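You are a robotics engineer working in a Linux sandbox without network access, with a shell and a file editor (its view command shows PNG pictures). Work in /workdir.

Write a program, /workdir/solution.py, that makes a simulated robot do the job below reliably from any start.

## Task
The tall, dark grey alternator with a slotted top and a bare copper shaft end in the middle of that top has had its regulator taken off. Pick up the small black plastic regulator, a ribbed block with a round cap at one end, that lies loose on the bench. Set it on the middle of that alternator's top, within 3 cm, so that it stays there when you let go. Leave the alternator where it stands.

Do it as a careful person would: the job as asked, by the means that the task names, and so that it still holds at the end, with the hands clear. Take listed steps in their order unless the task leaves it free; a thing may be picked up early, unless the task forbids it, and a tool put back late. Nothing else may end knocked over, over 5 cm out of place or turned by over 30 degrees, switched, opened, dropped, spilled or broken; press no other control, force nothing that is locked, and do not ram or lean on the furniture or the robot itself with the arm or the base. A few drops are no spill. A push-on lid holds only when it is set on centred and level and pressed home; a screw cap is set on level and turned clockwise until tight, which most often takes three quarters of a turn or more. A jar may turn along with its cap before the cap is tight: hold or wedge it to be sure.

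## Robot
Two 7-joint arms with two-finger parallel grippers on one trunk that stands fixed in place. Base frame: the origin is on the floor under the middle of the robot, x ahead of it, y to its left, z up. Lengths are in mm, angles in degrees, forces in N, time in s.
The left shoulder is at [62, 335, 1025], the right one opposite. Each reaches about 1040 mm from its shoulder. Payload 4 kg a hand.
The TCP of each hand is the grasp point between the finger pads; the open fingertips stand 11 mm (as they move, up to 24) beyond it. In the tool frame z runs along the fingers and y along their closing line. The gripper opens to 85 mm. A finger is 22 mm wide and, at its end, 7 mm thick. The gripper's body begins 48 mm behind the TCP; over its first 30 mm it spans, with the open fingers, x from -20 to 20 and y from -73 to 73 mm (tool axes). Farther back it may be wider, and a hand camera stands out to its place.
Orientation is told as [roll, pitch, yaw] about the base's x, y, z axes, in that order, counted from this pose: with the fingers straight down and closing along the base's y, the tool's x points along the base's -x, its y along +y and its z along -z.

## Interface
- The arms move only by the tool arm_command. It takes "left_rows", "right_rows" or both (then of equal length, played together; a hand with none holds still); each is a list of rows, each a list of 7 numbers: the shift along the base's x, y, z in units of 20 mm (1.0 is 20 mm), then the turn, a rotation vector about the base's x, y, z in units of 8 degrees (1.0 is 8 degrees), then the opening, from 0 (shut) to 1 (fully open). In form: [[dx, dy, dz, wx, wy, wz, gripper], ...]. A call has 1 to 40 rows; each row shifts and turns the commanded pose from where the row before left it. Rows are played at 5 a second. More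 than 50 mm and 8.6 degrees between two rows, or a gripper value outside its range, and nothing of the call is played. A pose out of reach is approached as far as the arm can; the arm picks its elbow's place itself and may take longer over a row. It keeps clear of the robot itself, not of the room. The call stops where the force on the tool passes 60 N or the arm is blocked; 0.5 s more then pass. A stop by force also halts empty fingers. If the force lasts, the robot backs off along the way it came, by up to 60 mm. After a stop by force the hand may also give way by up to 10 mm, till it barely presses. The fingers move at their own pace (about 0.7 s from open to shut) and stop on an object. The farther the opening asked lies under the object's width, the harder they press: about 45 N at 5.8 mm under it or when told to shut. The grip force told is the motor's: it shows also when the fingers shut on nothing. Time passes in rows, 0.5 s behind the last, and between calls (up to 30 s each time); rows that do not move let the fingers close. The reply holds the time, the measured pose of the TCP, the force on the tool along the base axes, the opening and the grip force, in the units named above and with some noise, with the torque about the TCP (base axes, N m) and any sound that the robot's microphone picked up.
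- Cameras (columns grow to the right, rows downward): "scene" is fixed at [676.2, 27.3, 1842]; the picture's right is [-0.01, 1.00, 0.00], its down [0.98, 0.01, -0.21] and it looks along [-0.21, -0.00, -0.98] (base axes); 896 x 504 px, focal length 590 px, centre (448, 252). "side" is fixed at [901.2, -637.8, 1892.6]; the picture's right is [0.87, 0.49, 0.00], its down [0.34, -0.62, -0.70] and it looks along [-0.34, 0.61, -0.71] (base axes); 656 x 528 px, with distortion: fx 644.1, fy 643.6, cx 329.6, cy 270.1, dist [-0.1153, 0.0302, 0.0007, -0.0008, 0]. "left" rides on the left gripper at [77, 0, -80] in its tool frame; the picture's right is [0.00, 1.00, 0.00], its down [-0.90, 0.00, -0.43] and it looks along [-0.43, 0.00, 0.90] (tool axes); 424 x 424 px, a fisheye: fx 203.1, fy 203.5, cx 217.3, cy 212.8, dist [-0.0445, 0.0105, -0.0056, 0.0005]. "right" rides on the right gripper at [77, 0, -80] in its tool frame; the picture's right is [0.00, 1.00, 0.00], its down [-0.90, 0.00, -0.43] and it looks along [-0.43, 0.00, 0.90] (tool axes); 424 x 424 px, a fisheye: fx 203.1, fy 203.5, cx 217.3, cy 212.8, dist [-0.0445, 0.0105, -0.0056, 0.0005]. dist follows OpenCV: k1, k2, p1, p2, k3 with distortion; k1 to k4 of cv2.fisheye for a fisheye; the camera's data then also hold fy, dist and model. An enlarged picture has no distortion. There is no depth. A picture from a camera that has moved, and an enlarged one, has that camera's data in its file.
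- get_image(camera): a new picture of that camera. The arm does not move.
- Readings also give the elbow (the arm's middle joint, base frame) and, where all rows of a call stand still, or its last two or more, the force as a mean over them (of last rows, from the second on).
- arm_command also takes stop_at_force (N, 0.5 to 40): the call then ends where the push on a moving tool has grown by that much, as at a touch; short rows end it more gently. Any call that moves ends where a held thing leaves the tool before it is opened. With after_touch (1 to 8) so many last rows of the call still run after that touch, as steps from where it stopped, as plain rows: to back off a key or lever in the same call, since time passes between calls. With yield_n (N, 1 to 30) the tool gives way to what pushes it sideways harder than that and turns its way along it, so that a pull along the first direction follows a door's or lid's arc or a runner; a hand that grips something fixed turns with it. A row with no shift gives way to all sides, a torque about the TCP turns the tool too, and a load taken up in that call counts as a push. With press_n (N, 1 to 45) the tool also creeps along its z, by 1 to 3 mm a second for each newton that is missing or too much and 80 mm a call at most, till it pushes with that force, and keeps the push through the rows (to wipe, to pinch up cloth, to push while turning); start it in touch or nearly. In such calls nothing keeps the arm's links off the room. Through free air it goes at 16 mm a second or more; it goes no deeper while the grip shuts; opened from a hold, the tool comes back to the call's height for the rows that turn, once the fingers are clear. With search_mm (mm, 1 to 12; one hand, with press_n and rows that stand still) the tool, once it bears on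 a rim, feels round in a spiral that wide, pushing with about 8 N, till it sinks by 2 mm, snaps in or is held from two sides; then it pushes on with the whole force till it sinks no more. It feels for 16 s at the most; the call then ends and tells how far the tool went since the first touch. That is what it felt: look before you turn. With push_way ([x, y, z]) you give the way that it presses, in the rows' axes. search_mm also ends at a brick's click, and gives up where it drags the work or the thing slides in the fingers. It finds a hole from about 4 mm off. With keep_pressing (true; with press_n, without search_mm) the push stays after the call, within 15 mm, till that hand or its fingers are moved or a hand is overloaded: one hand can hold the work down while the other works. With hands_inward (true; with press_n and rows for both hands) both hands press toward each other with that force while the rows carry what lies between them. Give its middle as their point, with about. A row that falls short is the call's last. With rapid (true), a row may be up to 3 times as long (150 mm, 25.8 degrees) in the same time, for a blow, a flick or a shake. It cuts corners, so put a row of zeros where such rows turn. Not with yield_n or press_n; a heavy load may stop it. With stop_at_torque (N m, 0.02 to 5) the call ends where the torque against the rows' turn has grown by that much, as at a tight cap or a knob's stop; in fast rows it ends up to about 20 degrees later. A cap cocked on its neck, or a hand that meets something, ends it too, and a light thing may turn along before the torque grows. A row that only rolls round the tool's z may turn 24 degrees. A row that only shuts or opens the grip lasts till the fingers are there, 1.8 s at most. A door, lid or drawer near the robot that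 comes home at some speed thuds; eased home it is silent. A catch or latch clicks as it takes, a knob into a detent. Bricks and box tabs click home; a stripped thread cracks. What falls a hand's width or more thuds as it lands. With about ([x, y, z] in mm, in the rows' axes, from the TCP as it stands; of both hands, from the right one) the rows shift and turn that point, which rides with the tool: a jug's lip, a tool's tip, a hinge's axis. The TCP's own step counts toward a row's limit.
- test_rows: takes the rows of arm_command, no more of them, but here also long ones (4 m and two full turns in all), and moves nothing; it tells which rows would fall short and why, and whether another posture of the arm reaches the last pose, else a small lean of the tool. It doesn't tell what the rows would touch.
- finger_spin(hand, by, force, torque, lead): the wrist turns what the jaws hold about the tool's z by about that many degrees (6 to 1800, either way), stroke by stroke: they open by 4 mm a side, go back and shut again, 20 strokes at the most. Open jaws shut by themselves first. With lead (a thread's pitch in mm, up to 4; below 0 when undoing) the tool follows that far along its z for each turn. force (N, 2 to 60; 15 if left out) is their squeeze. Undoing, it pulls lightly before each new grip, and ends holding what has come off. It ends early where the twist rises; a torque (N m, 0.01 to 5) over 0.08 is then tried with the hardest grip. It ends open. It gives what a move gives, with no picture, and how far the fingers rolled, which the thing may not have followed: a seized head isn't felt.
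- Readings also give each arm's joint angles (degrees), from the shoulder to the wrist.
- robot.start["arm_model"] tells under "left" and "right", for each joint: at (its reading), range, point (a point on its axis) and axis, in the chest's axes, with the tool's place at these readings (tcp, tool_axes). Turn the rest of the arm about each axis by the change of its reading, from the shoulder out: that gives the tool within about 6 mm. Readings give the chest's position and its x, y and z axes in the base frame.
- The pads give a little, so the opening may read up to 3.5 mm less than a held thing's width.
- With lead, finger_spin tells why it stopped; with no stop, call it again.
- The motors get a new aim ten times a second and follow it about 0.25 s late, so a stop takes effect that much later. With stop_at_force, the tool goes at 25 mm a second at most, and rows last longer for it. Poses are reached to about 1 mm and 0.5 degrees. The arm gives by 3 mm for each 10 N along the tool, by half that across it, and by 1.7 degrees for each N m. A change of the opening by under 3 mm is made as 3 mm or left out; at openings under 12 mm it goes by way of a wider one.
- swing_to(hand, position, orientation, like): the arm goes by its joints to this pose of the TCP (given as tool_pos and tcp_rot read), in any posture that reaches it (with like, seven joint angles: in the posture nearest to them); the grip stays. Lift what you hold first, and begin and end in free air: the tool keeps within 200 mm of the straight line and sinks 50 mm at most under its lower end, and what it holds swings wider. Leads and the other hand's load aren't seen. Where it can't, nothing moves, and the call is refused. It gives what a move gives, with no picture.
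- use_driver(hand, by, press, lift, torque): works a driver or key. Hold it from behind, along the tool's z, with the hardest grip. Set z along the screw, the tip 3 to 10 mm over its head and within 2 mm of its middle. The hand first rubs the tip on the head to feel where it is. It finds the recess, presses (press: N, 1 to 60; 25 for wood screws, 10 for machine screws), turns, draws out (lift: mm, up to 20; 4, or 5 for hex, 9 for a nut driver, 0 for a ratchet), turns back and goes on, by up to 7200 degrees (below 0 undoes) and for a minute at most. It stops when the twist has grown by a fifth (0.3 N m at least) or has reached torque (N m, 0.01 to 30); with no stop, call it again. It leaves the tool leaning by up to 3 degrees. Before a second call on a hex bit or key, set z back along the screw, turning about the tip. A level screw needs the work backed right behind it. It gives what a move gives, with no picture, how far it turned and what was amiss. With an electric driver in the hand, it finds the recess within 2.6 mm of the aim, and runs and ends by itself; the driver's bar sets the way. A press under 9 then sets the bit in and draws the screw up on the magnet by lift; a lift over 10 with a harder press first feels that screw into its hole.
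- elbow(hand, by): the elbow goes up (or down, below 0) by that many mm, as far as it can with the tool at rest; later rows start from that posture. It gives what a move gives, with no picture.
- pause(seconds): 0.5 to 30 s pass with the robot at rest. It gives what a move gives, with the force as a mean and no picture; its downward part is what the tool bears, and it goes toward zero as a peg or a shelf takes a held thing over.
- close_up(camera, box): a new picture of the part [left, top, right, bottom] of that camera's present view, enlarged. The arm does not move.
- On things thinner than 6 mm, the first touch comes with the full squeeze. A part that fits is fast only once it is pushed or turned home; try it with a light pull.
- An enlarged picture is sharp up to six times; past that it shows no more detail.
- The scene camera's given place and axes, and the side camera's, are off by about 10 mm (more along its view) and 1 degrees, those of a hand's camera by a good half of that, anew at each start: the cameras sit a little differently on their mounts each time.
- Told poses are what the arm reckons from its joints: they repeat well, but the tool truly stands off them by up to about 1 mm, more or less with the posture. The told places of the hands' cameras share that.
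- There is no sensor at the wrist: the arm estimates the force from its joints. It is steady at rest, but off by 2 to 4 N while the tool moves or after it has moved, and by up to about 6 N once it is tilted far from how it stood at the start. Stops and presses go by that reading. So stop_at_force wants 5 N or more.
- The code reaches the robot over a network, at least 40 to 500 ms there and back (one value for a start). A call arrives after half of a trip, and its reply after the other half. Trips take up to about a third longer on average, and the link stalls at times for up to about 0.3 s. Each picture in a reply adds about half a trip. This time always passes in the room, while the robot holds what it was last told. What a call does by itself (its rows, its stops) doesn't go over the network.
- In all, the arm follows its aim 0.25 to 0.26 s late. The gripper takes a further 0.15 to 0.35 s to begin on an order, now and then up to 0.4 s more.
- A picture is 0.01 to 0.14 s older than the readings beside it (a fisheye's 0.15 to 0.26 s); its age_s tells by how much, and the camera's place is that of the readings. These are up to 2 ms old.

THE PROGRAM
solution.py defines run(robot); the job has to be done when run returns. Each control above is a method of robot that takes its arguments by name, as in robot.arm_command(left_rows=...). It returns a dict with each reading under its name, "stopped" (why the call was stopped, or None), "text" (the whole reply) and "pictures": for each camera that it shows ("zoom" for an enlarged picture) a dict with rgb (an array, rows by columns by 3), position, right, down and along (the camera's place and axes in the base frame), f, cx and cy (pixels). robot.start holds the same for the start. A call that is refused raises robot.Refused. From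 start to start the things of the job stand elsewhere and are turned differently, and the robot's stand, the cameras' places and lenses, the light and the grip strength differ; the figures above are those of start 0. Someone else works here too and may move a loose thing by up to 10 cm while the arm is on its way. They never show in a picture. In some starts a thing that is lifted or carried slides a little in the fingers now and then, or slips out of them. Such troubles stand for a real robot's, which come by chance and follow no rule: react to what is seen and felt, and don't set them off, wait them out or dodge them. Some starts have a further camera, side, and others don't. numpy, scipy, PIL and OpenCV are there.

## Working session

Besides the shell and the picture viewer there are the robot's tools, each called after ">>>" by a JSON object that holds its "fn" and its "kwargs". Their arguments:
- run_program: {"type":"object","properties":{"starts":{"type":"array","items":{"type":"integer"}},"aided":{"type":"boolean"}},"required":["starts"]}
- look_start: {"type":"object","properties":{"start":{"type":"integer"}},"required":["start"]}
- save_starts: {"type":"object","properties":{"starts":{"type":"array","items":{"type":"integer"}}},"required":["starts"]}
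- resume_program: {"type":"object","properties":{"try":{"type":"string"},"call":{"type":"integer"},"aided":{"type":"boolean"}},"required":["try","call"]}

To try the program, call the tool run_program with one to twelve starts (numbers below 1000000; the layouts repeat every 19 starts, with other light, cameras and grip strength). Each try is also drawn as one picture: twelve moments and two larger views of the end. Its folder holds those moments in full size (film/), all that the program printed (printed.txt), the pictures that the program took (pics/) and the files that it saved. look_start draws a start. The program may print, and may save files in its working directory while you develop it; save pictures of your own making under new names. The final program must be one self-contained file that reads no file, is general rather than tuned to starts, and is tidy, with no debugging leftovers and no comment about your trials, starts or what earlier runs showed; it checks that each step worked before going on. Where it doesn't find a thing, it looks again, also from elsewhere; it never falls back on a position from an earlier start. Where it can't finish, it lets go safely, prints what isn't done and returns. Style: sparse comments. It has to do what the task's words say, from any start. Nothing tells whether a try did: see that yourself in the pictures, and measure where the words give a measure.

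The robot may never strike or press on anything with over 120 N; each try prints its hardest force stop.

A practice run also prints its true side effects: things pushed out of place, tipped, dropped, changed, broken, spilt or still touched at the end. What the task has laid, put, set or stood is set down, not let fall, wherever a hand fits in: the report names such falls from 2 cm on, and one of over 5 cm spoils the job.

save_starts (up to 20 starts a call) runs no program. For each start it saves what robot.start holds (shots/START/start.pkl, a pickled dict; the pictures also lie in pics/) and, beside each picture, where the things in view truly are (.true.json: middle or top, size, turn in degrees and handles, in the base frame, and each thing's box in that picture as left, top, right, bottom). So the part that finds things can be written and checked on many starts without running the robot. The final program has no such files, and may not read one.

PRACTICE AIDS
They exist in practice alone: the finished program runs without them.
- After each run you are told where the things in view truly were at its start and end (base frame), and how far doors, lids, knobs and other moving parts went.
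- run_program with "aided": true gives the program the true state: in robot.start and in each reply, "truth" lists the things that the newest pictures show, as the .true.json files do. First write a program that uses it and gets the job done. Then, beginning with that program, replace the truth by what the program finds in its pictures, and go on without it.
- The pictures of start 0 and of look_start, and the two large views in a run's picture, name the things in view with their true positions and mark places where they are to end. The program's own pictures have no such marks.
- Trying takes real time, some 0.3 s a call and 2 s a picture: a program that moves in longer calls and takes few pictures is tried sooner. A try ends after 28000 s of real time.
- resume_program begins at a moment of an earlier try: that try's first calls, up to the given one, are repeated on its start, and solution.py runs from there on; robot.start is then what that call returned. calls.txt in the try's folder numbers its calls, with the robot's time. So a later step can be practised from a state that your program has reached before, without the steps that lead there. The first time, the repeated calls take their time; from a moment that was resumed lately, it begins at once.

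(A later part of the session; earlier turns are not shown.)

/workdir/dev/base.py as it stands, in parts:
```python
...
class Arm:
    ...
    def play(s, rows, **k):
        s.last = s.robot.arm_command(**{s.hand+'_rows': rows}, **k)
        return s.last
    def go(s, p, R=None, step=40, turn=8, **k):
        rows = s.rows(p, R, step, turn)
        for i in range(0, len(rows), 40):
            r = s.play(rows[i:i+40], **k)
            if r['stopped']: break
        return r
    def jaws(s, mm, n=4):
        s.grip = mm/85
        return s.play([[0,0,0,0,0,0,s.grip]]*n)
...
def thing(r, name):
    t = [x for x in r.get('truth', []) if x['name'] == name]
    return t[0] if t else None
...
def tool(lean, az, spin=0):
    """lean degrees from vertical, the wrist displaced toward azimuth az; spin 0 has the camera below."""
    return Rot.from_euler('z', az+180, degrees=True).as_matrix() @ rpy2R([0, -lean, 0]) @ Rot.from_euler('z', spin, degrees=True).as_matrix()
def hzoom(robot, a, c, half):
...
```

View /workdir/pics/a.png

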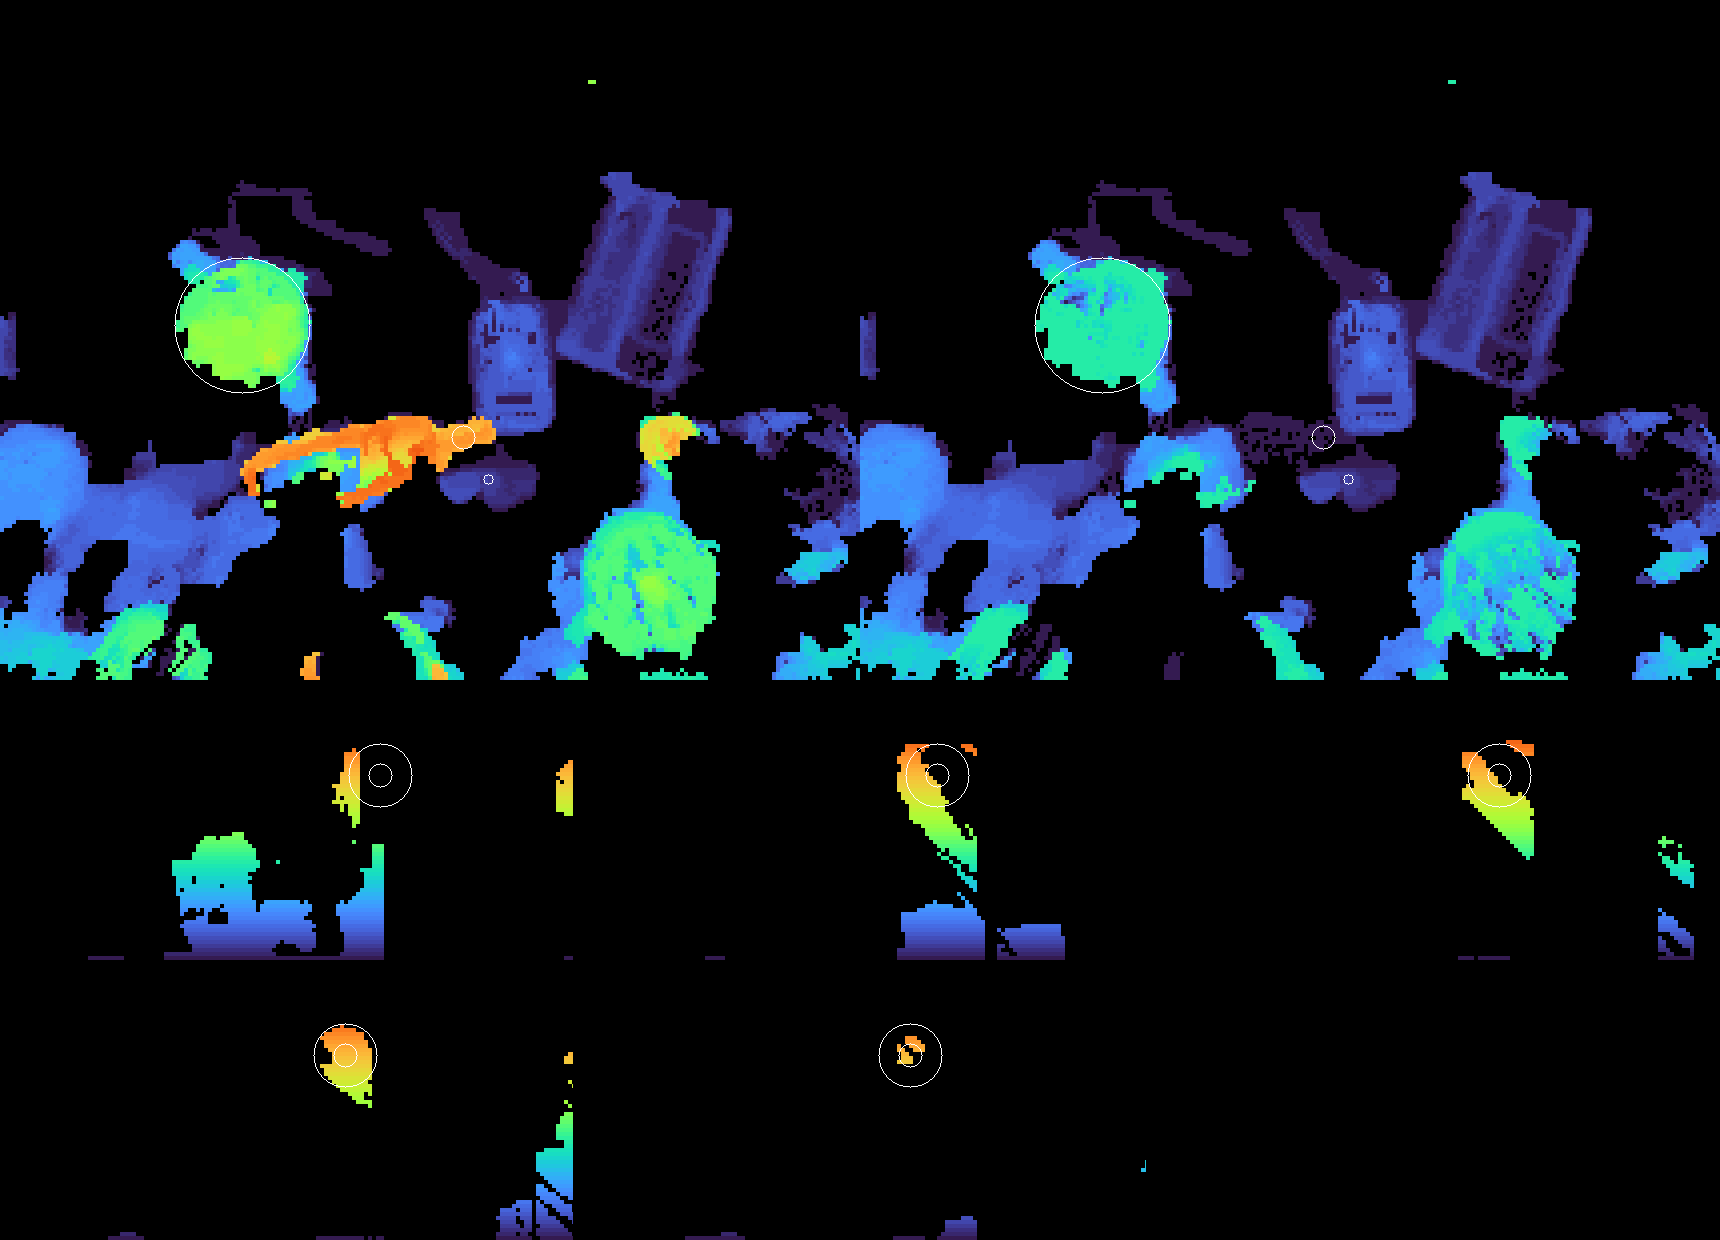

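```bash
cd /workdir; cat dev/base.py > solution.py; cat >> solution.py <<'EOF'
def run(robot):
    import pickle
    a = Arm(robot, 'left')
    log = open('log.txt','w'); pics=[]
    rng = np.random.default_rng(int(abs(robot.start['pictures']['scene']['position']).sum()*10))
    def reg(tag):
        t = thing(a.last, 'spare regulator')
        if t: print(tag, a.last['clock'], t['centre'], t['yaw'], t['tilt'], 'in', np.round(a.R.T@(np.array(t['centre'])-a.p)).astype(int), 'w', a.last['left_grip_width'], a.last['left_grasp_force'], a.last['left_ft_force'][2], a.last['stopped'] and a.last['stopped'][:90], [l for l in a.last['text'].split('\n') if 'sound' in l or 'hear' in l], file=log, flush=True)
        return t
    def snap(tag):
        a.play([[0,0,0,0,0,0,a.grip]]*2)
        r = robot.get_image(camera='left'); z = hzoom(robot, a, a.p+a.R[:,2]*15, 62)
        pics.append(dict(tag=tag, raw=r['pictures']['left'], zoom=z['pictures']['zoom'], p=a.p, R=a.R, w=a.last['left_grip_width'], truth=z['truth']))
    def slow(p, R, tag):
        rows = a.rows(p, R, step=20)
        for i in range(0, len(rows), 3):
            r = a.play(rows[i:i+3]); reg(tag)
            if r['stopped']: return False
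        return True
    alt = np.array(thing(robot.start, 'dirty alternator')['centre'])
    t = reg('start')
    a.jaws(62, 1)
    kind = rng.choice(['hex','cap']); spin = rng.choice([0,-180])
    if spin: a.go([480,170,1200], tool(20,180,-90))
    for k in range(4):
        yaw = np.radians(t['yaw']); ey = np.array([-np.sin(yaw), np.cos(yaw), 0])
        back = ey if ey[0] < 0 else -ey
        az = np.degrees(np.arctan2(back[1], back[0])); lean = 35 if spin else 28
        if spin and t['centre'][0]-alt[0] > 60: lean = 58
        R = tool(lean, az, spin); L = np.radians(lean)
        g = np.array(t['centre'])+(-9 if kind=='hex' else 29)*ey; g[2] = 880+4+11*np.sin(L)+23*np.cos(L); g += back*(23*np.sin(L)-11*np.cos(L)-(0 if kind=='hex' else 3))
        if k == 0: a.go(g-R[:,2]*250, R); reg('far')
        a.go(g-R[:,2]*50+[0,0,10], R); snap('pre'); t2 = reg('pre')
        if np.linalg.norm(np.subtract(t2['centre'], t['centre'])) < 2: break
        a.go(a.p-R[:,2]*60, R); t = reg('again')
    a.go(g, R, step=10); reg('at')
    a.jaws(0, 6); reg('shut '+kind+str(spin))
    ok = slow(g+[0,0,25], R, 'lift'); 
    if ok: snap('lift')
    ok = ok and slow(np.array([alt[0]-20, g[1], 940]), R, 'back') and slow(np.array([alt[0]-20, g[1], 1090]), R, 'up')
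    t = reg('lift2')
    if ok and a.last['left_grip_width'] > 10:
        off = R.T@(np.array(t['centre'])-a.p)
        R2 = tool(min(lean,35), 165., spin) if lean<40 else tool(lean,165.,spin)
        ang = rng.uniform(0, 2*np.pi); d = rng.choice([5,7,9])*np.array([np.cos(ang), np.sin(ang)])
        goal = np.array([alt[0]+d[0], alt[1]+d[1], 1037])
        ok = slow(goal+[0,0,35]-R2@off, R2, 'over')
        if ok: snap('over')
        t = reg('over')
        if ok and a.last['left_grip_width'] > 10:
            off = a.R.T@(np.array(t['centre'])-a.p)
            a.go(goal+[0,0,8]-R2@off, R2, step=10); reg('near')
            a.go(goal+[0,0,-15]-R2@off, R2, step=2, stop_at_force=5); t0 = reg('touch')
            a.jaws(62, 6); reg('open')
            a.go(a.p-R2[:,2]*60+[0,0,20], R2, step=10); reg('back'); snap('end')
            t = reg('end')
            print('RESULT', kind, spin, 'set', np.subtract(t0['centre'], [alt[0], alt[1], 0]).tolist(), t0['yaw'], t0['tilt'], 'end', np.subtract(t['centre'], [alt[0], alt[1], 0]).tolist(), t['yaw'], t['tilt'], file=log)
    a.play([[0,0,0,0,0,0,a.grip]]*5); reg('last'); snap('last'); log.close()
    pickle.dump(pics, open('pics.pkl','wb'))
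EOF
```

```text
(no output)
```

>>> {"fn": "run_program", "kwargs": {"starts": [20,26,27,28,34,35,39,45,46,47,53,54], "aided": true}}

```text
start 20: the program ran to its end; ended at 37 s after 34 calls; force stops 0; side effects: none; picture: runs/009_start20/film.png
truly, at the start (base frame, mm): spare regulator middle [702.0, 91.0, 894.0], turned -86.0 degrees; dirty alternator middle [675.0, -58.0, 956.0], turned -78.0 degrees; black test probe middle [619.0, -11.0, 885.0], turned -26.0 degrees; red test probe middle [584.0, 51.0, 885.0], turned -22.0 degrees; hand impact driver middle [659.0, -314.0, 895.0], turned -75.0 degrees
truly, at the end (base frame, mm): spare regulator middle [654.0, -43.0, 1030.0], turned -116.0 degrees; dirty alternator middle [675.0, -58.0, 956.0], turned -78.0 degrees; cordless impact wrench middle [819.0, 43.0, 1013.0], turned 105.0 degrees; black test probe middle [619.0, -11.0, 885.0], turned -26.0 degrees; wrench socket middle [787.0, 163.0, 1070.0], turned to 0.0 degrees (shut 0.0, open 360.0); red test probe middle [584.0, 51.0, 885.0], turned -22.0 degrees; vented cover middle [789.0, -105.0, 891.0], turned -82.0 degrees; small nut middle [804.0, -40.0, 882.0], turned -90.0 degrees; battery release button middle [811.0, 74.0, 914.0], slid to -0.0 (shut 0.0, open 2.0); wrench battery middle [824.0, 26.0, 901.0], turned 105.0 degrees; red test lead middle [551.0, 85.0, 831.0]; multimeter dial middle [703.0, 212.0, 915.0], turned to 0.0 degrees (shut -100.0, open 100.0); black test lead middle [551.0, 54.0, 806.0]; digital multimeter middle [712.0, 213.0, 901.0], turned -86.0 degrees; claw rotor middle [951.0, -43.0, 944.0], turned -120.0 degrees; hand impact driver middle [659.0, -314.0, 895.0], turned -75.0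 degrees
truly, parts that move: wrench socket turns from 0 (shut) to 360 (open) degrees: 0 at the start, 0 to 0 on the way, 0 at the end; multimeter dial turns from -100 (shut) to 100 (open) degrees: 0 at the start, 0 to 0 on the way, 0 at the end; red spray button slides from 0 (shut) to 2 (open) mm: -0 at the start, -0 to -0 on the way, -0 at the end; wrench trigger slides from 0 (shut) to 7 (open) mm: -0 at the start, -0 to -0 on the way, -0 at the end; battery release button slides from 0 (shut) to 2 (open) mm: -0 at the start, -0 to -0 on the way, -0 at the end; yellow hold button slides from 0 (shut) to 2 (open) mm: -0 at the start, -0 to -0 on the way, -0 at the end; wrench direction switch slides from -3 (shut) to 3 (open) mm: -3 at the start, -3 to -3 on the way, -3 at the end

start 26: the program ran to its end; ended at 40 s after 34 calls; force stops 0; side effects: none; picture: runs/009_start26/film.png
truly, at the start (base frame, mm): spare regulator middle [762.0, 128.0, 894.0], turned 79.0 degrees; dirty alternator middle [725.0, -8.0, 956.0], turned -78.0 degrees
truly, at the end (base frame, mm): spare regulator middle [729.0, -6.0, 1037.0], turned 75.0 degrees; dirty alternator middle [725.0, -8.0, 956.0], turned -78.0 degrees; wrench direction switch middle [869.0, 83.0, 1038.0], slid to -3.0 (shut -3.0, open 3.0); cordless impact wrench middle [870.0, 93.0, 1013.0], turned 105.0 degrees; wrench trigger middle [866.0, 104.0, 1020.0], slid to -0.0 (shut 0.0, open 7.0); black test probe middle [669.0, 39.0, 885.0], turned -26.0 degrees; wrench socket middle [837.0, 213.0, 1070.0], turned to 0.0 degrees (shut 0.0, open 360.0); vented cover middle [839.0, -55.0, 891.0], turned -82.0 degrees; red test probe middle [634.0, 101.0, 885.0], turned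 -22.0 degrees; small nut middle [854.0, 10.0, 882.0], turned -90.0 degrees; battery release button middle [861.0, 124.0, 914.0], slid to -0.0 (shut 0.0, open 2.0); wrench battery middle [874.0, 76.0, 901.0], turned 105.0 degrees; claw rotor middle [1001.0, 7.0, 944.0], turned -120.0 degrees; multimeter dial middle [753.0, 262.0, 915.0], turned to 0.0 degrees (shut -100.0, open 100.0); plain cover middle [943.0, -116.0, 898.0], turned -89.0 degrees; red test lead middle [602.0, 135.0, 831.0]
truly, parts that move: wrench socket turns from 0 (shut) to 360 (open) degrees: 0 at the start, 0 to 0 on the way, 0 at the end; multimeter dial turns from -100 (shut) to 100 (open) degrees: 0 at the start, 0 to 0 on the way, 0 at the end; battery release button slides from 0 (shut) to 2 (open) mm: -0 at the start, -0 to -0 on the way, -0 at the end; wrench trigger slides from 0 (shut) to 7 (open) mm: -0 at the start, -0 to -0 on the way, -0 at the end; yellow hold button slides from 0 (shut) to 2 (open) mm: -0 at the start, -0 to -0 on the way, -0 at the end; wrench direction switch slides from -3 (shut) to 3 (open) mm: -3 at the start, -3 to -3 on the way, -3 at the end

start 27: the program ran to its end; ended at 45 s after 35 calls; force stops 0; side effects: spare regulator was let fall 3 cm into its place; picture: runs/009_start27/film.png
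truly, at the start (base frame, mm): spare regulator middle [661.0, 76.0, 894.0], turned -86.0 degrees; dirty alternator middle [625.0, -108.0, 956.0], turned -78.0 degrees; red test probe middle [534.0, 1.0, 885.0], turned -22.0 degrees; cross bit middle [563.0, 260.0, 890.0], turned -103.0 degrees; cross bit middle [563.0, 274.0, 890.0], turned -105.0 degrees; red tool tin middle [571.0, 262.0, 892.0], turned -19.0 degrees; black test probe middle [569.0, -61.0, 885.0], turned -26.0 degrees; red test lead middle [501.0, 35.0, 831.0]; flat bit middle [602.0, 246.0, 890.0], turned -114.0 degrees; flat bit middle [601.0, 257.0, 890.0], turned -117.0 degrees; multimeter dial middle [653.0, 162.0, 915.0], turned to 0.0 degrees (shut -100.0, open 100.0); wrench socket middle [737.0, 113.0, 1070.0], turned to 0.0 degrees (shut 0.0, open 360.0); red tin lid middle [591.0, 319.0, 892.0], turned to 180.0 degrees (shut 0.0, open 180.0); digital multimeter middle [662.0, 163.0, 901.0], turned -86.0 degrees; yellow hold button middle [678.0, 184.0, 912.0], slid to -0.0 (shut 0.0, open 2.0); black test lead middle [501.0, 4.0, 806.0]
truly, at the end (base frame, mm): spare regulator middle [598.0, -100.0, 1026.0], turned -108.0 degrees; dirty alternator middle [625.0, -108.0, 956.0], turned -78.0 degrees; wrench direction switch middle [769.0, -17.0, 1038.0], slid to -3.0 (shut -3.0, open 3.0); cordless impact wrench middle [769.0, -7.0, 1013.0], turned 105.0 degrees; wrench trigger middle [766.0, 4.0, 1020.0], slid to -0.0 (shut 0.0, open 7.0); black test probe middle [569.0, -61.0, 885.0], turned -26.0 degrees; vented cover middle [739.0, -155.0, 891.0], turned -82.0 degrees; red test probe middle [534.0, 1.0, 885.0], turned -22.0 degrees; small nut middle [754.0, -90.0, 882.0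], turned -90.0 degrees; wrench socket middle [737.0, 113.0, 1070.0], turned to 0.0 degrees (shut 0.0, open 360.0); wrench battery middle [774.0, -24.0, 901.0], turned 105.0 degrees; battery release button middle [761.0, 24.0, 914.0], slid to -0.0 (shut 0.0, open 2.0); red test lead middle [501.0, 35.0, 831.0]; plain cover middle [842.0, -216.0, 898.0], turned -89.0 degrees; black test lead middle [501.0, 4.0, 806.0]; claw rotor middle [901.0, -93.0, 944.0], turned -120.0 degrees
truly, parts that move: multimeter dial turns from -100 (shut) to 100 (open) degrees: 0 at the start, 0 to 0 on the way, 0 at the end; wrench socket turns from 0 (shut) to 360 (open) degrees: 0 at the start, 0 to 0 on the way, 0 at the end; red tin lid turns from 0 (shut) to 180 (open) degrees: 180 at the start, 180 to 180 on the way, 180 at the end; yellow hold button slides from 0 (shut) to 2 (open) mm: -0 at the start, -0 to -0 on the way, -0 at the end; red spray button slides from 0 (shut) to 2 (open) mm: -0 at the start, -0 to -0 on the way, -0 at the end; wrench trigger slides from 0 (shut) to 7 (open) mm: -0 at the start, -0 to -0 on the way, -0 at the end; battery release button slides from 0 (shut) to 2 (open) mm: -0 at the start, -0 to -0 on the way, -0 at the end; wrench direction switch slides from -3 (shut) to 3 (open) mm: -3 at the start, -3 to -3 on the way, -3 at the end

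start 28: the program ran to its end; ended at 34 s after 33 calls; force stops 0; side effects: none; picture: runs/009_start28/film.png
truly, at the start (base frame, mm): spare regulator middle [713.0, 80.0, 894.0], turned -85.0 degrees; dirty alternator middle [675.0, -58.0, 956.0], turned -78.0 degrees; red test probe middle [584.0, 51.0, 885.0], turned -22.0 degrees; black test probe middle [619.0, -11.0, 885.0], turned -26.0 degrees; red test lead middle [551.0, 85.0, 831.0]; cross bit middle [613.0, 310.0, 890.0], turned -103.0 degrees; cross bit middle [613.0, 324.0, 890.0], turned -105.0 degrees; red tool tin middle [621.0, 313.0, 892.0], turned -19.0 degrees; flat bit middle [652.0, 296.0, 890.0], turned -113.0 degrees; black test lead middle [551.0, 54.0, 806.0]
truly, at the end (base frame, mm): spare regulator middle [674.0, -54.0, 1037.0], turned -106.0 degrees; dirty alternator middle [675.0, -58.0, 956.0], turned -78.0 degrees; wrench direction switch middle [819.0, 33.0, 1038.0], slid to -3.0 (shut -3.0, open 3.0); cordless impact wrench middle [819.0, 43.0, 1013.0], turned 105.0 degrees; wrench trigger middle [816.0, 55.0, 1020.0], slid to -0.0 (shut 0.0, open 7.0); black test probe middle [619.0, -11.0, 885.0], turned -26.0 degrees; wrench socket middle [787.0, 163.0, 1070.0], turned to 0.0 degrees (shut 0.0, open 360.0); red test probe middle [584.0, 51.0, 885.0], turned -22.0 degrees; vented cover middle [789.0, -105.0, 891.0], turned -82.0 degrees; small nut middle [804.0, -40.0, 882.0], turned -90.0 degrees; battery release button middle [811.0, 74.0, 914.0], slid to -0.0 (shut 0.0, open 2.0); wrench battery middle [824.0, 27.0, 901.0], turned 105.0 degrees; red test lead middle [551.0, 85.0, 831.0]; multimeter dial middle [703.0, 212.0, 915.0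], turned to 0.0 degrees (shut -100.0, open 100.0); black test lead middle [551.0, 54.0, 806.0]; digital multimeter middle [712.0, 213.0, 901.0], turned -86.0 degrees
truly, parts that move: wrench socket turns from 0 (shut) to 360 (open) degrees: 0 at the start, 0 to 0 on the way, 0 at the end; wrench trigger slides from 0 (shut) to 7 (open) mm: -0 at the start, -0 to -0 on the way, -0 at the end; multimeter dial turns from -100 (shut) to 100 (open) degrees: 0 at the start, 0 to 0 on the way, 0 at the end; battery release button slides from 0 (shut) to 2 (open) mm: -0 at the start, -0 to -0 on the way, -0 at the end; wrench direction switch slides from -3 (shut) to 3 (open) mm: -3 at the start, -3 to -3 on the way, -3 at the end

start 34: the program ran to its end; ended at 43 s after 36 calls; force stops 0; side effects: none; picture: runs/009_start34/film.png
truly, at the start (base frame, mm): spare regulator middle [663.0, 164.0, 894.0], turned -94.0 degrees; dirty alternator middle [625.0, -8.0, 956.0], turned -78.0 degrees; cross bit middle [563.0, 360.0, 890.0], turned -103.0 degrees; cross bit middle [563.0, 374.0, 890.0], turned -105.0 degrees; red tool tin middle [571.0, 362.0, 892.0], turned -19.0 degrees; red test probe middle [534.0, 101.0, 885.0], turned -22.0 degrees; flat bit middle [602.0, 346.0, 890.0], turned -114.0 degrees; flat bit middle [601.0, 357.0, 890.0], turned -117.0 degrees; wrench socket middle [737.0, 213.0, 1070.0], turned to 0.0 degrees (shut 0.0, open 360.0); multimeter dial middle [653.0, 262.0, 915.0], turned to 0.0 degrees (shut -100.0, open 100.0); red tin lid middle [591.0, 419.0, 892.0], turned to 180.0 degrees (shut 0.0, open 180.0); black test probe middle [569.0, 39.0, 885.0], turned -26.0 degrees; red test lead middle [502.0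, 135.0, 831.0]; hand impact driver middle [609.0, -264.0, 895.0], turned -75.0 degrees; red spray button middle [727.0, 434.0, 1079.0], slid to -0.0 (shut 0.0, open 2.0); yellow hold button middle [678.0, 284.0, 912.0], slid to -0.0 (shut 0.0, open 2.0)
truly, at the end (base frame, mm): spare regulator middle [608.0, -26.0, 1030.0], turned -99.0 degrees; dirty alternator middle [625.0, -8.0, 956.0], turned -78.0 degrees; wrench direction switch middle [769.0, 83.0, 1038.0], slid to -3.0 (shut -3.0, open 3.0); cordless impact wrench middle [770.0, 93.0, 1013.0], turned 105.0 degrees; wrench trigger middle [766.0, 104.0, 1020.0], slid to -0.0 (shut 0.0, open 7.0); black test probe middle [569.0, 39.0, 885.0], turned -26.0 degrees; vented cover middle [739.0, -55.0, 891.0], turned -82.0 degrees; wrench socket middle [737.0, 213.0, 1070.0], turned to 0.0 degrees (shut 0.0, open 360.0); red test probe middle [534.0, 101.0, 885.0], turned -22.0 degrees; small nut middle [754.0, 10.0, 882.0], turned -90.0 degrees; wrench battery middle [774.0, 76.0, 901.0], turned 105.0 degrees; battery release button middle [761.0, 124.0, 914.0], slid to -0.0 (shut 0.0, open 2.0); plain cover middle [843.0, -116.0, 898.0], turned -89.0 degrees; claw rotor middle [901.0, 7.0, 944.0], turned -120.0 degrees; rear housing middle [785.0, -228.0, 917.0], turned 98.0 degrees; hand impact driver middle [609.0, -264.0, 895.0], turned -75.0 degrees
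truly, parts that move: wrench socket turns from 0 (shut) to 360 (open) degrees: 0 at the start, 0 to 0 on the way, 0 at the end; multimeter dial turns from -100 (shut) to 100 (open) degrees: 0 at the start, 0 to 0 on the way, 0 at the end; red tin lid turns from 0 (shut) to 180 (open) degrees: 180 at the start, 180 to 180 on the way, 180 at the end; red spray button slides from 0 (shut) to 2 (open) mm: -0 at the start, -0 to -0 on the way, -0 at the end; yellow hold button slides from 0 (shut) to 2 (open) mm: -0 at the start, -0 to -0 on the way, -0 at the end; wrench trigger slides from 0 (shut) to 7 (open) mm: -0 at the start, -0 to -0 on the way, -0 at the end; battery release button slides from 0 (shut) to 2 (open) mm: -0 at the start, -0 to -0 on the way, -0 at the end; wrench direction switch slides from -3 (shut) to 3 (open) mm: -3 at the start, -3 to -3 on the way, -3 at the end

start 35: the program ran to its end; ended at 46 s after 33 calls; force stops 0; side effects: none; picture: runs/009_start35/film.png
truly, at the start (base frame, mm): spare regulator middle [709.0, 107.0, 894.0], turned -74.0 degrees; dirty alternator middle [675.0, -58.0, 956.0], turned -78.0 degrees; black test probe middle [619.0, -11.0, 885.0], turned -26.0 degrees; red test probe middle [584.0, 51.0, 885.0], turned -22.0 degrees; hand impact driver middle [659.0, -314.0, 895.0], turned -75.0 degrees
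truly, at the end (base frame, mm): spare regulator middle [674.0, -69.0, 1036.0], turned -105.0 degrees; dirty alternator middle [675.0, -58.0, 956.0], turned -78.0 degrees; wrench direction switch middle [819.0, 33.0, 1038.0], slid to -3.0 (shut -3.0, open 3.0); cordless impact wrench middle [819.0, 43.0, 1013.0], turned 105.0 degrees; wrench trigger middle [816.0, 54.0, 1020.0], slid to -0.0 (shut 0.0, open 7.0); black test probe middle [619.0, -11.0, 885.0], turned -26.0 degrees; red test probe middle [584.0, 51.0, 885.0], turned -22.0 degrees; wrench socket middle [787.0, 163.0, 1070.0], turned to 0.0 degrees (shut 0.0, open 360.0); vented cover middle [789.0, -105.0, 891.0], turned -82.0 degrees; small nut middle [804.0, -40.0, 882.0], turned -90.0 degrees; battery release button middle [811.0, 74.0, 914.0], slid to -0.0 (shut 0.0, open 2.0); wrench battery middle [824.0, 26.0, 901.0], turned 105.0 degrees; red test lead middle [551.0, 85.0, 831.0]; multimeter dial middle [703.0, 212.0, 915.0], turned to 0.0 degrees (shut -100.0, open 100.0); black test lead middle [551.0, 54.0, 806.0]; hand impact driver middle [659.0, -314.0, 895.0], turned -75.0 degrees
truly, parts that move: wrench socket turns from 0 (shut) to 360 (open) degrees: 0 at the start, 0 to 0 on the way, 0 at the end; multimeter dial turns from -100 (shut) to 100 (open) degrees: 0 at the start, 0 to 0 on the way, 0 at the end; wrench direction switch slides from -3 (shut) to 3 (open) mm: -3 at the start, -3 to -3 on the way, -3 at the end; battery release button slides from 0 (shut) to 2 (open) mm: -0 at the start, -0 to -0 on the way, -0 at the end; yellow hold button slides from 0 (shut) to 2 (open) mm: -0 at the start, -0 to -0 on the way, -0 at the end; wrench trigger slides from 0 (shut) to 7 (open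) mm: -0 at the start, -0 to -0 on the way, -0 at the end

start 39: the program ran to its end; ended at 38 s after 34 calls; force stops 0; side effects: none; picture: runs/009_start39/film.png
truly, at the start (base frame, mm): spare regulator middle [702.0, 91.0, 894.0], turned -86.0 degrees; dirty alternator middle [675.0, -58.0, 956.0], turned -78.0 degrees; black test probe middle [619.0, -11.0, 885.0], turned -26.0 degrees; red test probe middle [584.0, 51.0, 885.0], turned -22.0 degrees; hand impact driver middle [659.0, -314.0, 895.0], turned -75.0 degrees
truly, at the end (base frame, mm): spare regulator middle [676.0, -71.0, 1036.0], turned -103.0 degrees; dirty alternator middle [675.0, -58.0, 956.0], turned -78.0 degrees; wrench direction switch middle [819.0, 33.0, 1038.0], slid to -3.0 (shut -3.0, open 3.0); cordless impact wrench middle [819.0, 43.0, 1013.0], turned 105.0 degrees; wrench trigger middle [816.0, 54.0, 1020.0], slid to -0.0 (shut 0.0, open 7.0); black test probe middle [619.0, -11.0, 885.0], turned -26.0 degrees; vented cover middle [789.0, -105.0, 891.0], turned -82.0 degrees; wrench socket middle [787.0, 163.0, 1070.0], turned to 0.0 degrees (shut 0.0, open 360.0); small nut middle [804.0, -40.0, 882.0], turned -90.0 degrees; red test probe middle [584.0, 51.0, 885.0], turned -22.0 degrees; wrench battery middle [824.0, 26.0, 901.0], turned 105.0 degrees; battery release button middle [811.0, 74.0, 914.0], slid to -0.0 (shut 0.0, open 2.0); plain cover middle [892.0, -166.0, 898.0], turned -89.0 degrees; claw rotor middle [951.0, -43.0, 944.0], turned -120.0 degrees; rear housing middle [835.0, -278.0, 917.0], turned 98.0 degrees; front housing middle [928.0, -15.0, 900.0], turned -90.0 degrees
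truly, parts that move: wrench socket turns from 0 (shut) to 360 (open) degrees: 0 at the start, 0 to 0 on the way, 0 at the end; wrench trigger slides from 0 (shut) to 7 (open) mm: -0 at the start, -0 to -0 on the way, -0 at the end; multimeter dial turns from -100 (shut) to 100 (open) degrees: 0 at the start, 0 to 0 on the way, 0 at the end; battery release button slides from 0 (shut) to 2 (open) mm: -0 at the start, -0 to -0 on the way, -0 at the end; yellow hold button slides from 0 (shut) to 2 (open) mm: -0 at the start, -0 to -0 on the way, -0 at the end; wrench direction switch slides from -3 (shut) to 3 (open) mm: -3 at the start, -3 to -3 on the way, -3 at the end

start 45: the program ran to its end; ended at 37 s after 34 calls; force stops 0; side effects: none; picture: runs/009_start45/film.png
truly, at the start (base frame, mm): spare regulator middle [762.0, 128.0, 894.0], turned 79.0 degrees; dirty alternator middle [725.0, -8.0, 956.0], turned -78.0 degrees; red test probe middle [634.0, 101.0, 885.0], turned -22.0 degrees; cross bit middle [663.0, 360.0, 890.0], turned -103.0 degrees; cross bit middle [663.0, 374.0, 890.0], turned -105.0 degrees; red tool tin middle [671.0, 362.0, 892.0], turned -19.0 degrees; red test lead middle [602.0, 135.0, 831.0]; flat bit middle [702.0, 346.0, 890.0], turned -114.0 degrees; flat bit middle [701.0, 357.0, 890.0], turned -117.0 degrees
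truly, at the end (base frame, mm): spare regulator middle [726.0, -13.0, 1037.0], turned 76.0 degrees; dirty alternator middle [725.0, -8.0, 956.0], turned -78.0 degrees; wrench direction switch middle [869.0, 83.0, 1038.0], slid to -3.0 (shut -3.0, open 3.0); cordless impact wrench middle [870.0, 93.0, 1013.0], turned 105.0 degrees; wrench trigger middle [866.0, 104.0, 1020.0], slid to -0.0 (shut 0.0, open 7.0); black test probe middle [669.0, 39.0, 885.0], turned -26.0 degrees; wrench socket middle [837.0, 213.0, 1070.0], turned to 0.0 degrees (shut 0.0, open 360.0); vented cover middle [839.0, -55.0, 891.0], turned -82.0 degrees; red test probe middle [634.0, 101.0, 885.0], turned -22.0 degrees; wrench battery middle [874.0, 76.0, 901.0], turned 105.0 degrees; battery release button middle [861.0, 124.0, 914.0], slid to -0.0 (shut 0.0, open 2.0); plain cover middle [943.0, -116.0, 898.0], turned -89.0 degrees; claw rotor middle [1001.0, 7.0, 944.0], turned -120.0 degrees; red test lead middle [602.0, 135.0, 831.0]; multimeter dial middle [753.0, 262.0, 915.0], turned to 0.0 degrees (shut -100.0, open 100.0); hand impact driver middle [709.0, -264.0, 895.0], turned -75.0 degrees
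truly, parts that move: wrench socket turns from 0 (shut) to 360 (open) degrees: 0 at the start, 0 to 0 on the way, 0 at the end; wrench trigger slides from 0 (shut) to 7 (open) mm: -0 at the start, -0 to -0 on the way, -0 at the end; multimeter dial turns from -100 (shut) to 100 (open) degrees: 0 at the start, 0 to 0 on the way, 0 at the end; battery release button slides from 0 (shut) to 2 (open) mm: -0 at the start, -0 to -0 on the way, -0 at the end; yellow hold button slides from 0 (shut) to 2 (open) mm: -0 at the start, -0 to -0 on the way, -0 at the end; wrench direction switch slides from -3 (shut) to 3 (open) mm: -3 at the start, -3 to -3 on the way, -3 at the end

start 46: the program ran to its end; ended at 40 s after 36 calls; force stops 0; side effects: none; picture: runs/009_start46/film.png
truly, at the start (base frame, mm): spare regulator middle [661.0, 76.0, 894.0], turned -86.0 degrees; dirty alternator middle [625.0, -108.0, 956.0], turned -78.0 degrees; cross bit middle [563.0, 260.0, 890.0], turned -103.0 degrees; cross bit middle [563.0, 274.0, 890.0], turned -105.0 degrees; red tool tin middle [571.0, 262.0, 892.0], turned -19.0 degrees; red test probe middle [534.0, 1.0, 885.0], turned -22.0 degrees; flat bit middle [602.0, 246.0, 890.0], turned -114.0 degrees; black test probe middle [569.0, -61.0, 885.0], turned -26.0 degrees; flat bit middle [601.0, 257.0, 890.0], turned -117.0 degrees; red test lead middle [501.0, 35.0, 831.0]; multimeter dial middle [653.0, 162.0, 915.0], turned to 0.0 degrees (shut -100.0, open 100.0); red tin lid middle [591.0, 319.0, 892.0], turned to 180.0 degrees (shut 0.0, open 180.0); wrench socket middle [737.0, 113.0, 1070.0], turned to 0.0 degrees (shut 0.0, open 360.0); digital multimeter middle [662.0, 163.0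, 901.0], turned -86.0 degrees; yellow hold button middle [678.0, 184.0, 912.0], slid to -0.0 (shut 0.0, open 2.0); red spray button middle [727.0, 334.0, 1079.0], slid to -0.0 (shut 0.0, open 2.0)
truly, at the end (base frame, mm): spare regulator middle [624.0, -113.0, 1037.0], turned -106.0 degrees; dirty alternator middle [625.0, -108.0, 956.0], turned -78.0 degrees; wrench direction switch middle [769.0, -17.0, 1038.0], slid to -3.0 (shut -3.0, open 3.0); cordless impact wrench middle [769.0, -7.0, 1013.0], turned 105.0 degrees; wrench trigger middle [766.0, 4.0, 1020.0], slid to -0.0 (shut 0.0, open 7.0); black test probe middle [569.0, -61.0, 885.0], turned -26.0 degrees; wrench socket middle [737.0, 113.0, 1070.0], turned to 0.0 degrees (shut 0.0, open 360.0); vented cover middle [739.0, -155.0, 891.0], turned -82.0 degrees; red test probe middle [534.0, 1.0, 885.0], turned -22.0 degrees; small nut middle [754.0, -90.0, 882.0], turned -90.0 degrees; wrench battery middle [774.0, -24.0, 901.0], turned 105.0 degrees; battery release button middle [761.0, 24.0, 914.0], slid to -0.0 (shut 0.0, open 2.0); plain cover middle [842.0, -216.0, 898.0], turned -89.0 degrees; claw rotor middle [901.0, -93.0, 944.0], turned -120.0 degrees; rear housing middle [785.0, -328.0, 917.0], turned 98.0 degrees; multimeter dial middle [653.0, 162.0, 915.0], turned to 0.0 degrees (shut -100.0, open 100.0)
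truly, parts that move: multimeter dial turns from -100 (shut) to 100 (open) degrees: 0 at the start, 0 to 0 on the way, 0 at the end; red tin lid turns from 0 (shut) to 180 (open) degrees: 180 at the start, 180 to 180 on the way, 180 at the end; wrench socket turns from 0 (shut) to 360 (open) degrees: 0 at the start, 0 to 0 on the way, 0 at the end; yellow hold button slides from 0 (shut) to 2 (open) mm: -0 at the start, -0 to -0 on the way, -0 at the end; red spray button slides from 0 (shut) to 2 (open) mm: -0 at the start, -0 to -0 on the way, -0 at the end; wrench trigger slides from 0 (shut) to 7 (open) mm: -0 at the start, -0 to -0 on the way, -0 at the end; battery release button slides from 0 (shut) to 2 (open) mm: -0 at the start, -0 to -0 on the way, -0 at the end; wrench direction switch slides from -3 (shut) to 3 (open) mm: -3 at the start, -3 to -3 on the way, -3 at the end

start 47: the program ran to its end; ended at 37 s after 34 calls; force stops 0; side effects: none; picture: runs/009_start47/film.png
truly, at the start (base frame, mm): spare regulator middle [713.0, 80.0, 894.0], turned -85.0 degrees; dirty alternator middle [675.0, -58.0, 956.0], turned -78.0 degrees; red test probe middle [584.0, 51.0, 885.0], turned -22.0 degrees; red test lead middle [551.0, 85.0, 831.0]; cross bit middle [613.0, 310.0, 890.0], turned -103.0 degrees; cross bit middle [613.0, 324.0, 890.0], turned -105.0 degrees; red tool tin middle [621.0, 312.0, 892.0], turned -19.0 degrees; black test probe middle [619.0, -11.0, 885.0], turned -26.0 degrees; black test lead middle [551.0, 54.0, 806.0]
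truly, at the end (base frame, mm): spare regulator middle [642.0, -65.0, 1025.0], turned -119.0 degrees; dirty alternator middle [675.0, -58.0, 956.0], turned -78.0 degrees; wrench direction switch middle [819.0, 33.0, 1038.0], slid to -3.0 (shut -3.0, open 3.0); cordless impact wrench middle [819.0, 43.0, 1013.0], turned 105.0 degrees; wrench trigger middle [816.0, 54.0, 1020.0], slid to -0.0 (shut 0.0, open 7.0); black test probe middle [619.0, -11.0, 885.0], turned -26.0 degrees; wrench socket middle [787.0, 163.0, 1070.0], turned to 0.0 degrees (shut 0.0, open 360.0); vented cover middle [789.0, -105.0, 891.0], turned -82.0 degrees; red test probe middle [584.0, 51.0, 885.0], turned -22.0 degrees; small nut middle [804.0, -40.0, 882.0], turned -90.0 degrees; wrench battery middle [824.0, 26.0, 901.0], turned 105.0 degrees; battery release button middle [811.0, 74.0, 914.0], slid to -0.0 (shut 0.0, open 2.0); claw rotor middle [951.0, -43.0, 944.0], turned -120.0 degrees; plain cover middle [892.0, -166.0, 898.0], turned -89.0 degrees; rear housing middle [835.0, -278.0, 917.0], turned 98.0 degrees; front housing middle [928.0, -15.0, 900.0], turned -90.0 degrees
truly, parts that move: wrench socket turns from 0 (shut) to 360 (open) degrees: 0 at the start, 0 to 0 on the way, 0 at the end; wrench trigger slides from 0 (shut) to 7 (open) mm: -0 at the start, -0 to -0 on the way, -0 at the end; multimeter dial turns from -100 (shut) to 100 (open) degrees: 0 at the start, 0 to 0 on the way, 0 at the end; battery release button slides from 0 (shut) to 2 (open) mm: -0 at the start, -0 to -0 on the way, -0 at the end; wrench direction switch slides from -3 (shut) to 3 (open) mm: -3 at the start, -3 to -3 on the way, -3 at the end

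start 53: the program ran to its end; ended at 49 s after 35 calls; force stops 0; side effects: none; picture: runs/009_start53/film.png
truly, at the start (base frame, mm): spare regulator middle [663.0, 164.0, 894.0], turned -94.0 degrees; dirty alternator middle [625.0, -8.0, 956.0], turned -78.0 degrees; black test probe middle [569.0, 39.0, 885.0], turned -26.0 degrees; red test probe middle [534.0, 101.0, 885.0], turned -22.0 degrees; hand impact driver middle [609.0, -264.0, 895.0], turned -75.0 degrees; red test lead middle [502.0, 135.0, 831.0]; black test lead middle [502.0, 104.0, 806.0]; red screwdriver middle [615.0, -341.0, 893.0], turned -74.0 degrees
truly, at the end (base frame, mm): spare regulator middle [607.0, -22.0, 1031.0], turned -103.0 degrees; dirty alternator middle [625.0, -8.0, 956.0], turned -78.0 degrees; wrench direction switch middle [769.0, 83.0, 1038.0], slid to -3.0 (shut -3.0, open 3.0); cordless impact wrench middle [770.0, 93.0, 1013.0], turned 105.0 degrees; wrench trigger middle [766.0, 104.0, 1020.0], slid to -0.0 (shut 0.0, open 7.0); black test probe middle [569.0, 39.0, 885.0], turned -26.0 degrees; wrench socket middle [737.0, 213.0, 1070.0], turned to 0.0 degrees (shut 0.0, open 360.0); vented cover middle [739.0, -55.0, 891.0], turned -82.0 degrees; red test probe middle [534.0, 101.0, 885.0], turned -22.0 degrees; small nut middle [754.0, 10.0, 882.0], turned -90.0 degrees; wrench battery middle [774.0, 76.0, 901.0], turned 105.0 degrees; battery release button middle [761.0, 124.0, 914.0], slid to -0.0 (shut 0.0, open 2.0); claw rotor middle [901.0, 7.0, 944.0], turned -120.0 degrees; plain cover middle [843.0, -116.0, 898.0], turned -89.0 degrees; rear housing middle [785.0, -228.0, 917.0], turned 98.0 degrees; front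 housing middle [878.0, 35.0, 900.0], turned -90.0 degrees
truly, parts that move: wrench socket turns from 0 (shut) to 360 (open) degrees: 0 at the start, 0 to 0 on the way, 0 at the end; wrench trigger slides from 0 (shut) to 7 (open) mm: -0 at the start, -0 to -0 on the way, -0 at the end; multimeter dial turns from -100 (shut) to 100 (open) degrees: 0 at the start, 0 to 0 on the way, 0 at the end; battery release button slides from 0 (shut) to 2 (open) mm: -0 at the start, -0 to -0 on the way, -0 at the end; red spray button slides from 0 (shut) to 2 (open) mm: -0 at the start, -0 to -0 on the way, -0 at the end; yellow hold button slides from 0 (shut) to 2 (open) mm: -0 at the start, -0 to -0 on the way, -0 at the end; wrench direction switch slides from -3 (shut) to 3 (open) mm: -3 at the start, -3 to -3 on the way, -3 at the end

start 54: the program ran to its end; ended at 35 s after 35 calls; force stops 0; side effects: none; picture: runs/009_start54/film.png
truly, at the start (base frame, mm): spare regulator middle [709.0, 107.0, 894.0], turned -74.0 degrees; dirty alternator middle [675.0, -58.0, 956.0], turned -78.0 degrees; red test probe middle [584.0, 51.0, 885.0], turned -22.0 degrees; red test lead middle [551.0, 85.0, 831.0]; black test probe middle [619.0, -11.0, 885.0], turned -26.0 degrees; cross bit middle [613.0, 310.0, 890.0], turned -103.0 degrees; black test lead middle [551.0, 54.0, 806.0]; cross bit middle [613.0, 324.0, 890.0], turned -105.0 degrees; red tool tin middle [621.0, 312.0, 892.0], turned -19.0 degrees; hand impact driver middle [659.0, -314.0, 895.0], turned -75.0 degrees; flat bit middle [652.0, 296.0, 890.0], turned -114.0 degrees; multimeter dial middle [703.0, 212.0, 915.0], turned to 0.0 degrees (shut -100.0, open 100.0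)
truly, at the end (base frame, mm): spare regulator middle [692.0, -64.0, 1035.0], turned -103.0 degrees; dirty alternator middle [675.0, -58.0, 956.0], turned -78.0 degrees; wrench direction switch middle [819.0, 33.0, 1038.0], slid to -3.0 (shut -3.0, open 3.0); cordless impact wrench middle [819.0, 43.0, 1013.0], turned 105.0 degrees; wrench trigger middle [816.0, 54.0, 1020.0], slid to -0.0 (shut 0.0, open 7.0); wrench socket middle [787.0, 163.0, 1070.0], turned to 0.0 degrees (shut 0.0, open 360.0); black test probe middle [619.0, -11.0, 885.0], turned -26.0 degrees; vented cover middle [789.0, -105.0, 891.0], turned -82.0 degrees; small nut middle [804.0, -40.0, 882.0], turned -90.0 degrees; wrench battery middle [824.0, 26.0, 901.0], turned 105.0 degrees; battery release button middle [811.0, 74.0, 914.0], slid to -0.0 (shut 0.0, open 2.0); red test probe middle [584.0, 51.0, 885.0], turned -22.0 degrees; claw rotor middle [951.0, -43.0, 944.0], turned -120.0 degrees; plain cover middle [892.0, -166.0, 898.0], turned -89.0 degrees; front housing middle [928.0, -15.0, 900.0], turned -90.0 degrees; rear housing middle [835.0, -278.0, 917.0], turned 98.0 degrees
truly, parts that move: multimeter dial turns from -100 (shut) to 100 (open) degrees: 0 at the start, 0 to 0 on the way, 0 at the end; wrench socket turns from 0 (shut) to 360 (open) degrees: 0 at the start, 0 to 0 on the way, 0 at the end; wrench trigger slides from 0 (shut) to 7 (open) mm: -0 at the start, -0 to -0 on the way, -0 at the end; yellow hold button slides from 0 (shut) to 2 (open) mm: -0 at the start, -0 to -0 on the way, -0 at the end; battery release button slides from 0 (shut) to 2 (open) mm: -0 at the start, -0 to -0 on the way, -0 at the end; wrench direction switch slides from -3 (shut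) to 3 (open) mm: -3 at the start, -3 to -3 on the way, -3 at the end
```

```bash
cd /workdir; for s in 20 26 27 28 34 35 39 45 46 47 53 54; do echo -n "$s: "; grep RESULT runs/009_start$s/log.txt; done; for s in 20 26 27 28 34 35 39 45 46 47 53 54; do echo -n "$s: "; grep -E "^(start|pre)" runs/009_start$s/log.txt | cut -d' ' -f3-4 | tr '\n' ' '; grep -E "^(shut|lift2|touch)" runs/009_start$s/log.txt | sed -E 's/.*\] (\S+ \S+ in.*w \S+ \S+).*/\1/' | tr '\n' '|'; echo; done
```

```text
20: RESULT hex -180 set [4.0, 6.0, 1045.0] -105.0 2 end [-21.0, 15.0, 1030.0] -116.0 33
26: RESULT hex 0 set [4.0, 2.0, 1037.0] 75.0 0 end [4.0, 2.0, 1037.0] 75.0 0
27: RESULT hex -180 set [-4.0, -2.0, 1066.0] -106.0 1 end [-27.0, 8.0, 1026.0] -108.0 11
28: RESULT hex 0 set [-1.0, 4.0, 1037.0] -106.0 0 end [-1.0, 4.0, 1037.0] -106.0 0
34: RESULT cap -180 set [-3.0, -7.0, 1037.0] -104.0 0 end [-17.0, -18.0, 1030.0] -99.0 25
35: RESULT hex 0 set [0.0, -7.0, 1037.0] -105.0 0 end [-1.0, -11.0, 1036.0] -105.0 14
39: RESULT cap 0 set [1.0, -9.0, 1037.0] -104.0 0 end [1.0, -13.0, 1036.0] -103.0 14
45: RESULT hex 0 set [1.0, -5.0, 1037.0] 76.0 0 end [1.0, -5.0, 1037.0] 76.0 0
46: RESULT cap -180 set [-1.0, -5.0, 1037.0] -106.0 0 end [-1.0, -5.0, 1037.0] -106.0 0
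47: RESULT cap 0 set [-5.0, 0.0, 1037.0] -106.0 0 end [-33.0, -7.0, 1025.0] -119.0 7
53: RESULT cap 0 set [-6.0, -1.0, 1037.0] -107.0 5 end [-18.0, -14.0, 1031.0] -103.0 25
54: RESULT cap 0 set [9.0, 0.0, 1045.0] -110.0 2 end [17.0, -6.0, 1035.0] -103.0 10
20: [702.0, 91.0, [702.0, 91.0, -86.0 0 in [ 2  0 20] w 41.6 41.9|-86.0 0 in [ 2  0 20] w 41.6 42.0|-105.0 2 in [ 2  0 20] w 41.6 42.4 1.7 stopped in row 4 (left|
26: [762.0, 128.0, [762.0, 128.0, 80.0 0 in [14  1 10] w 42.2 26.0|79.0 0 in [14  1 10] w 42.2 26.9|75.0 0 in [14  1 10] w 42.2 27.3 0.9 stopped in row 8 (left|
27: [661.0, 76.0, [661.0, 76.0, -86.0 0 in [ 2  0 19] w 41.6 26.9|-86.0 1 in [ 2  0 20] w 41.6 26.6|-106.0 1 in [ 1  0 20] w 41.6 26.3|
28: [713.0, 80.0, [713.0, 80.0, -86.0 0 in [-2  1 20] w 41.7 37.5|-86.0 0 in [-2  1 20] w 41.7 37.3|-106.0 0 in [-2  1 19] w 41.7 37.4 3.3 stopped in row 8 (left|
34: [663.0, 164.0, [663.0, 164.0, -94.0 0 in [-31   0  -4] w 28.8 36.2|-93.0 0 in [-30   0  -3] w 28.8 35.6|-104.0 0 in [-30   1  -3] w 28.8 35.6 1.0 stopped in row 7 (left|
35: [709.0, 107.0, [709.0, 107.0, -74.0 0 in [-3  0 19] w 41.6 37.2|-74.0 0 in [-2  0 18] w 41.6 37.4|-105.0 0 in [-3  0 19] w 41.6 37.8 1.9 stopped in row 8 (left|
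39: [702.0, 91.0, [702.0, 91.0, -85.0 0 in [34  0 -1] w 28.8 35.1|-85.0 0 in [33 -1 -2] w 28.8 34.8|-104.0 0 in [34 -1 -1] w 28.8 35.4 1.8 stopped in row 8 (left|
45: [762.0, 128.0, [762.0, 128.0, 79.0 0 in [14  0 10] w 42.1 41.2|80.0 0 in [14  0 10] w 42.1 40.7|76.0 0 in [14  0 10] w 42.1 41.2 -0.3 stopped in row 7 (left|
46: [661.0, 76.0, [661.0, 76.0, -87.0 0 in [-31  -1  -4] w 28.8 27.7|-86.0 0 in [-31   0  -4] w 28.8 27.8|-106.0 0 in [-30   0  -4] w 28.8 27.6 0.6 stopped in row 8 (left|
47: [713.0, 80.0, [713.0, 80.0, -86.0 0 in [35  0  0] w 28.8 33.7|-86.0 0 in [34 -1  0] w 28.8 33.9|-106.0 0 in [34  0  0] w 28.8 33.6 1.3 stopped in row 8 (left|
53: [663.0, 164.0, [663.0, 164.0, -94.0 0 in [35 -1 -1] w 28.8 26.1|-95.0 3 in [35  0  1] w 28.8 25.5|-107.0 5 in [36  1  1] w 28.8 25.6 0.7 stopped in row 8 (left|
54: [709.0, 107.0, [709.0, 107.0, -75.0 0 in [34  0 -1] w 28.9 32.6|-79.0 3 in [35  2 -1] w 28.9 32.5|-110.0 2 in [35  2  0] w 28.9 32.5 0.4 stopped in row 4 (left|
```

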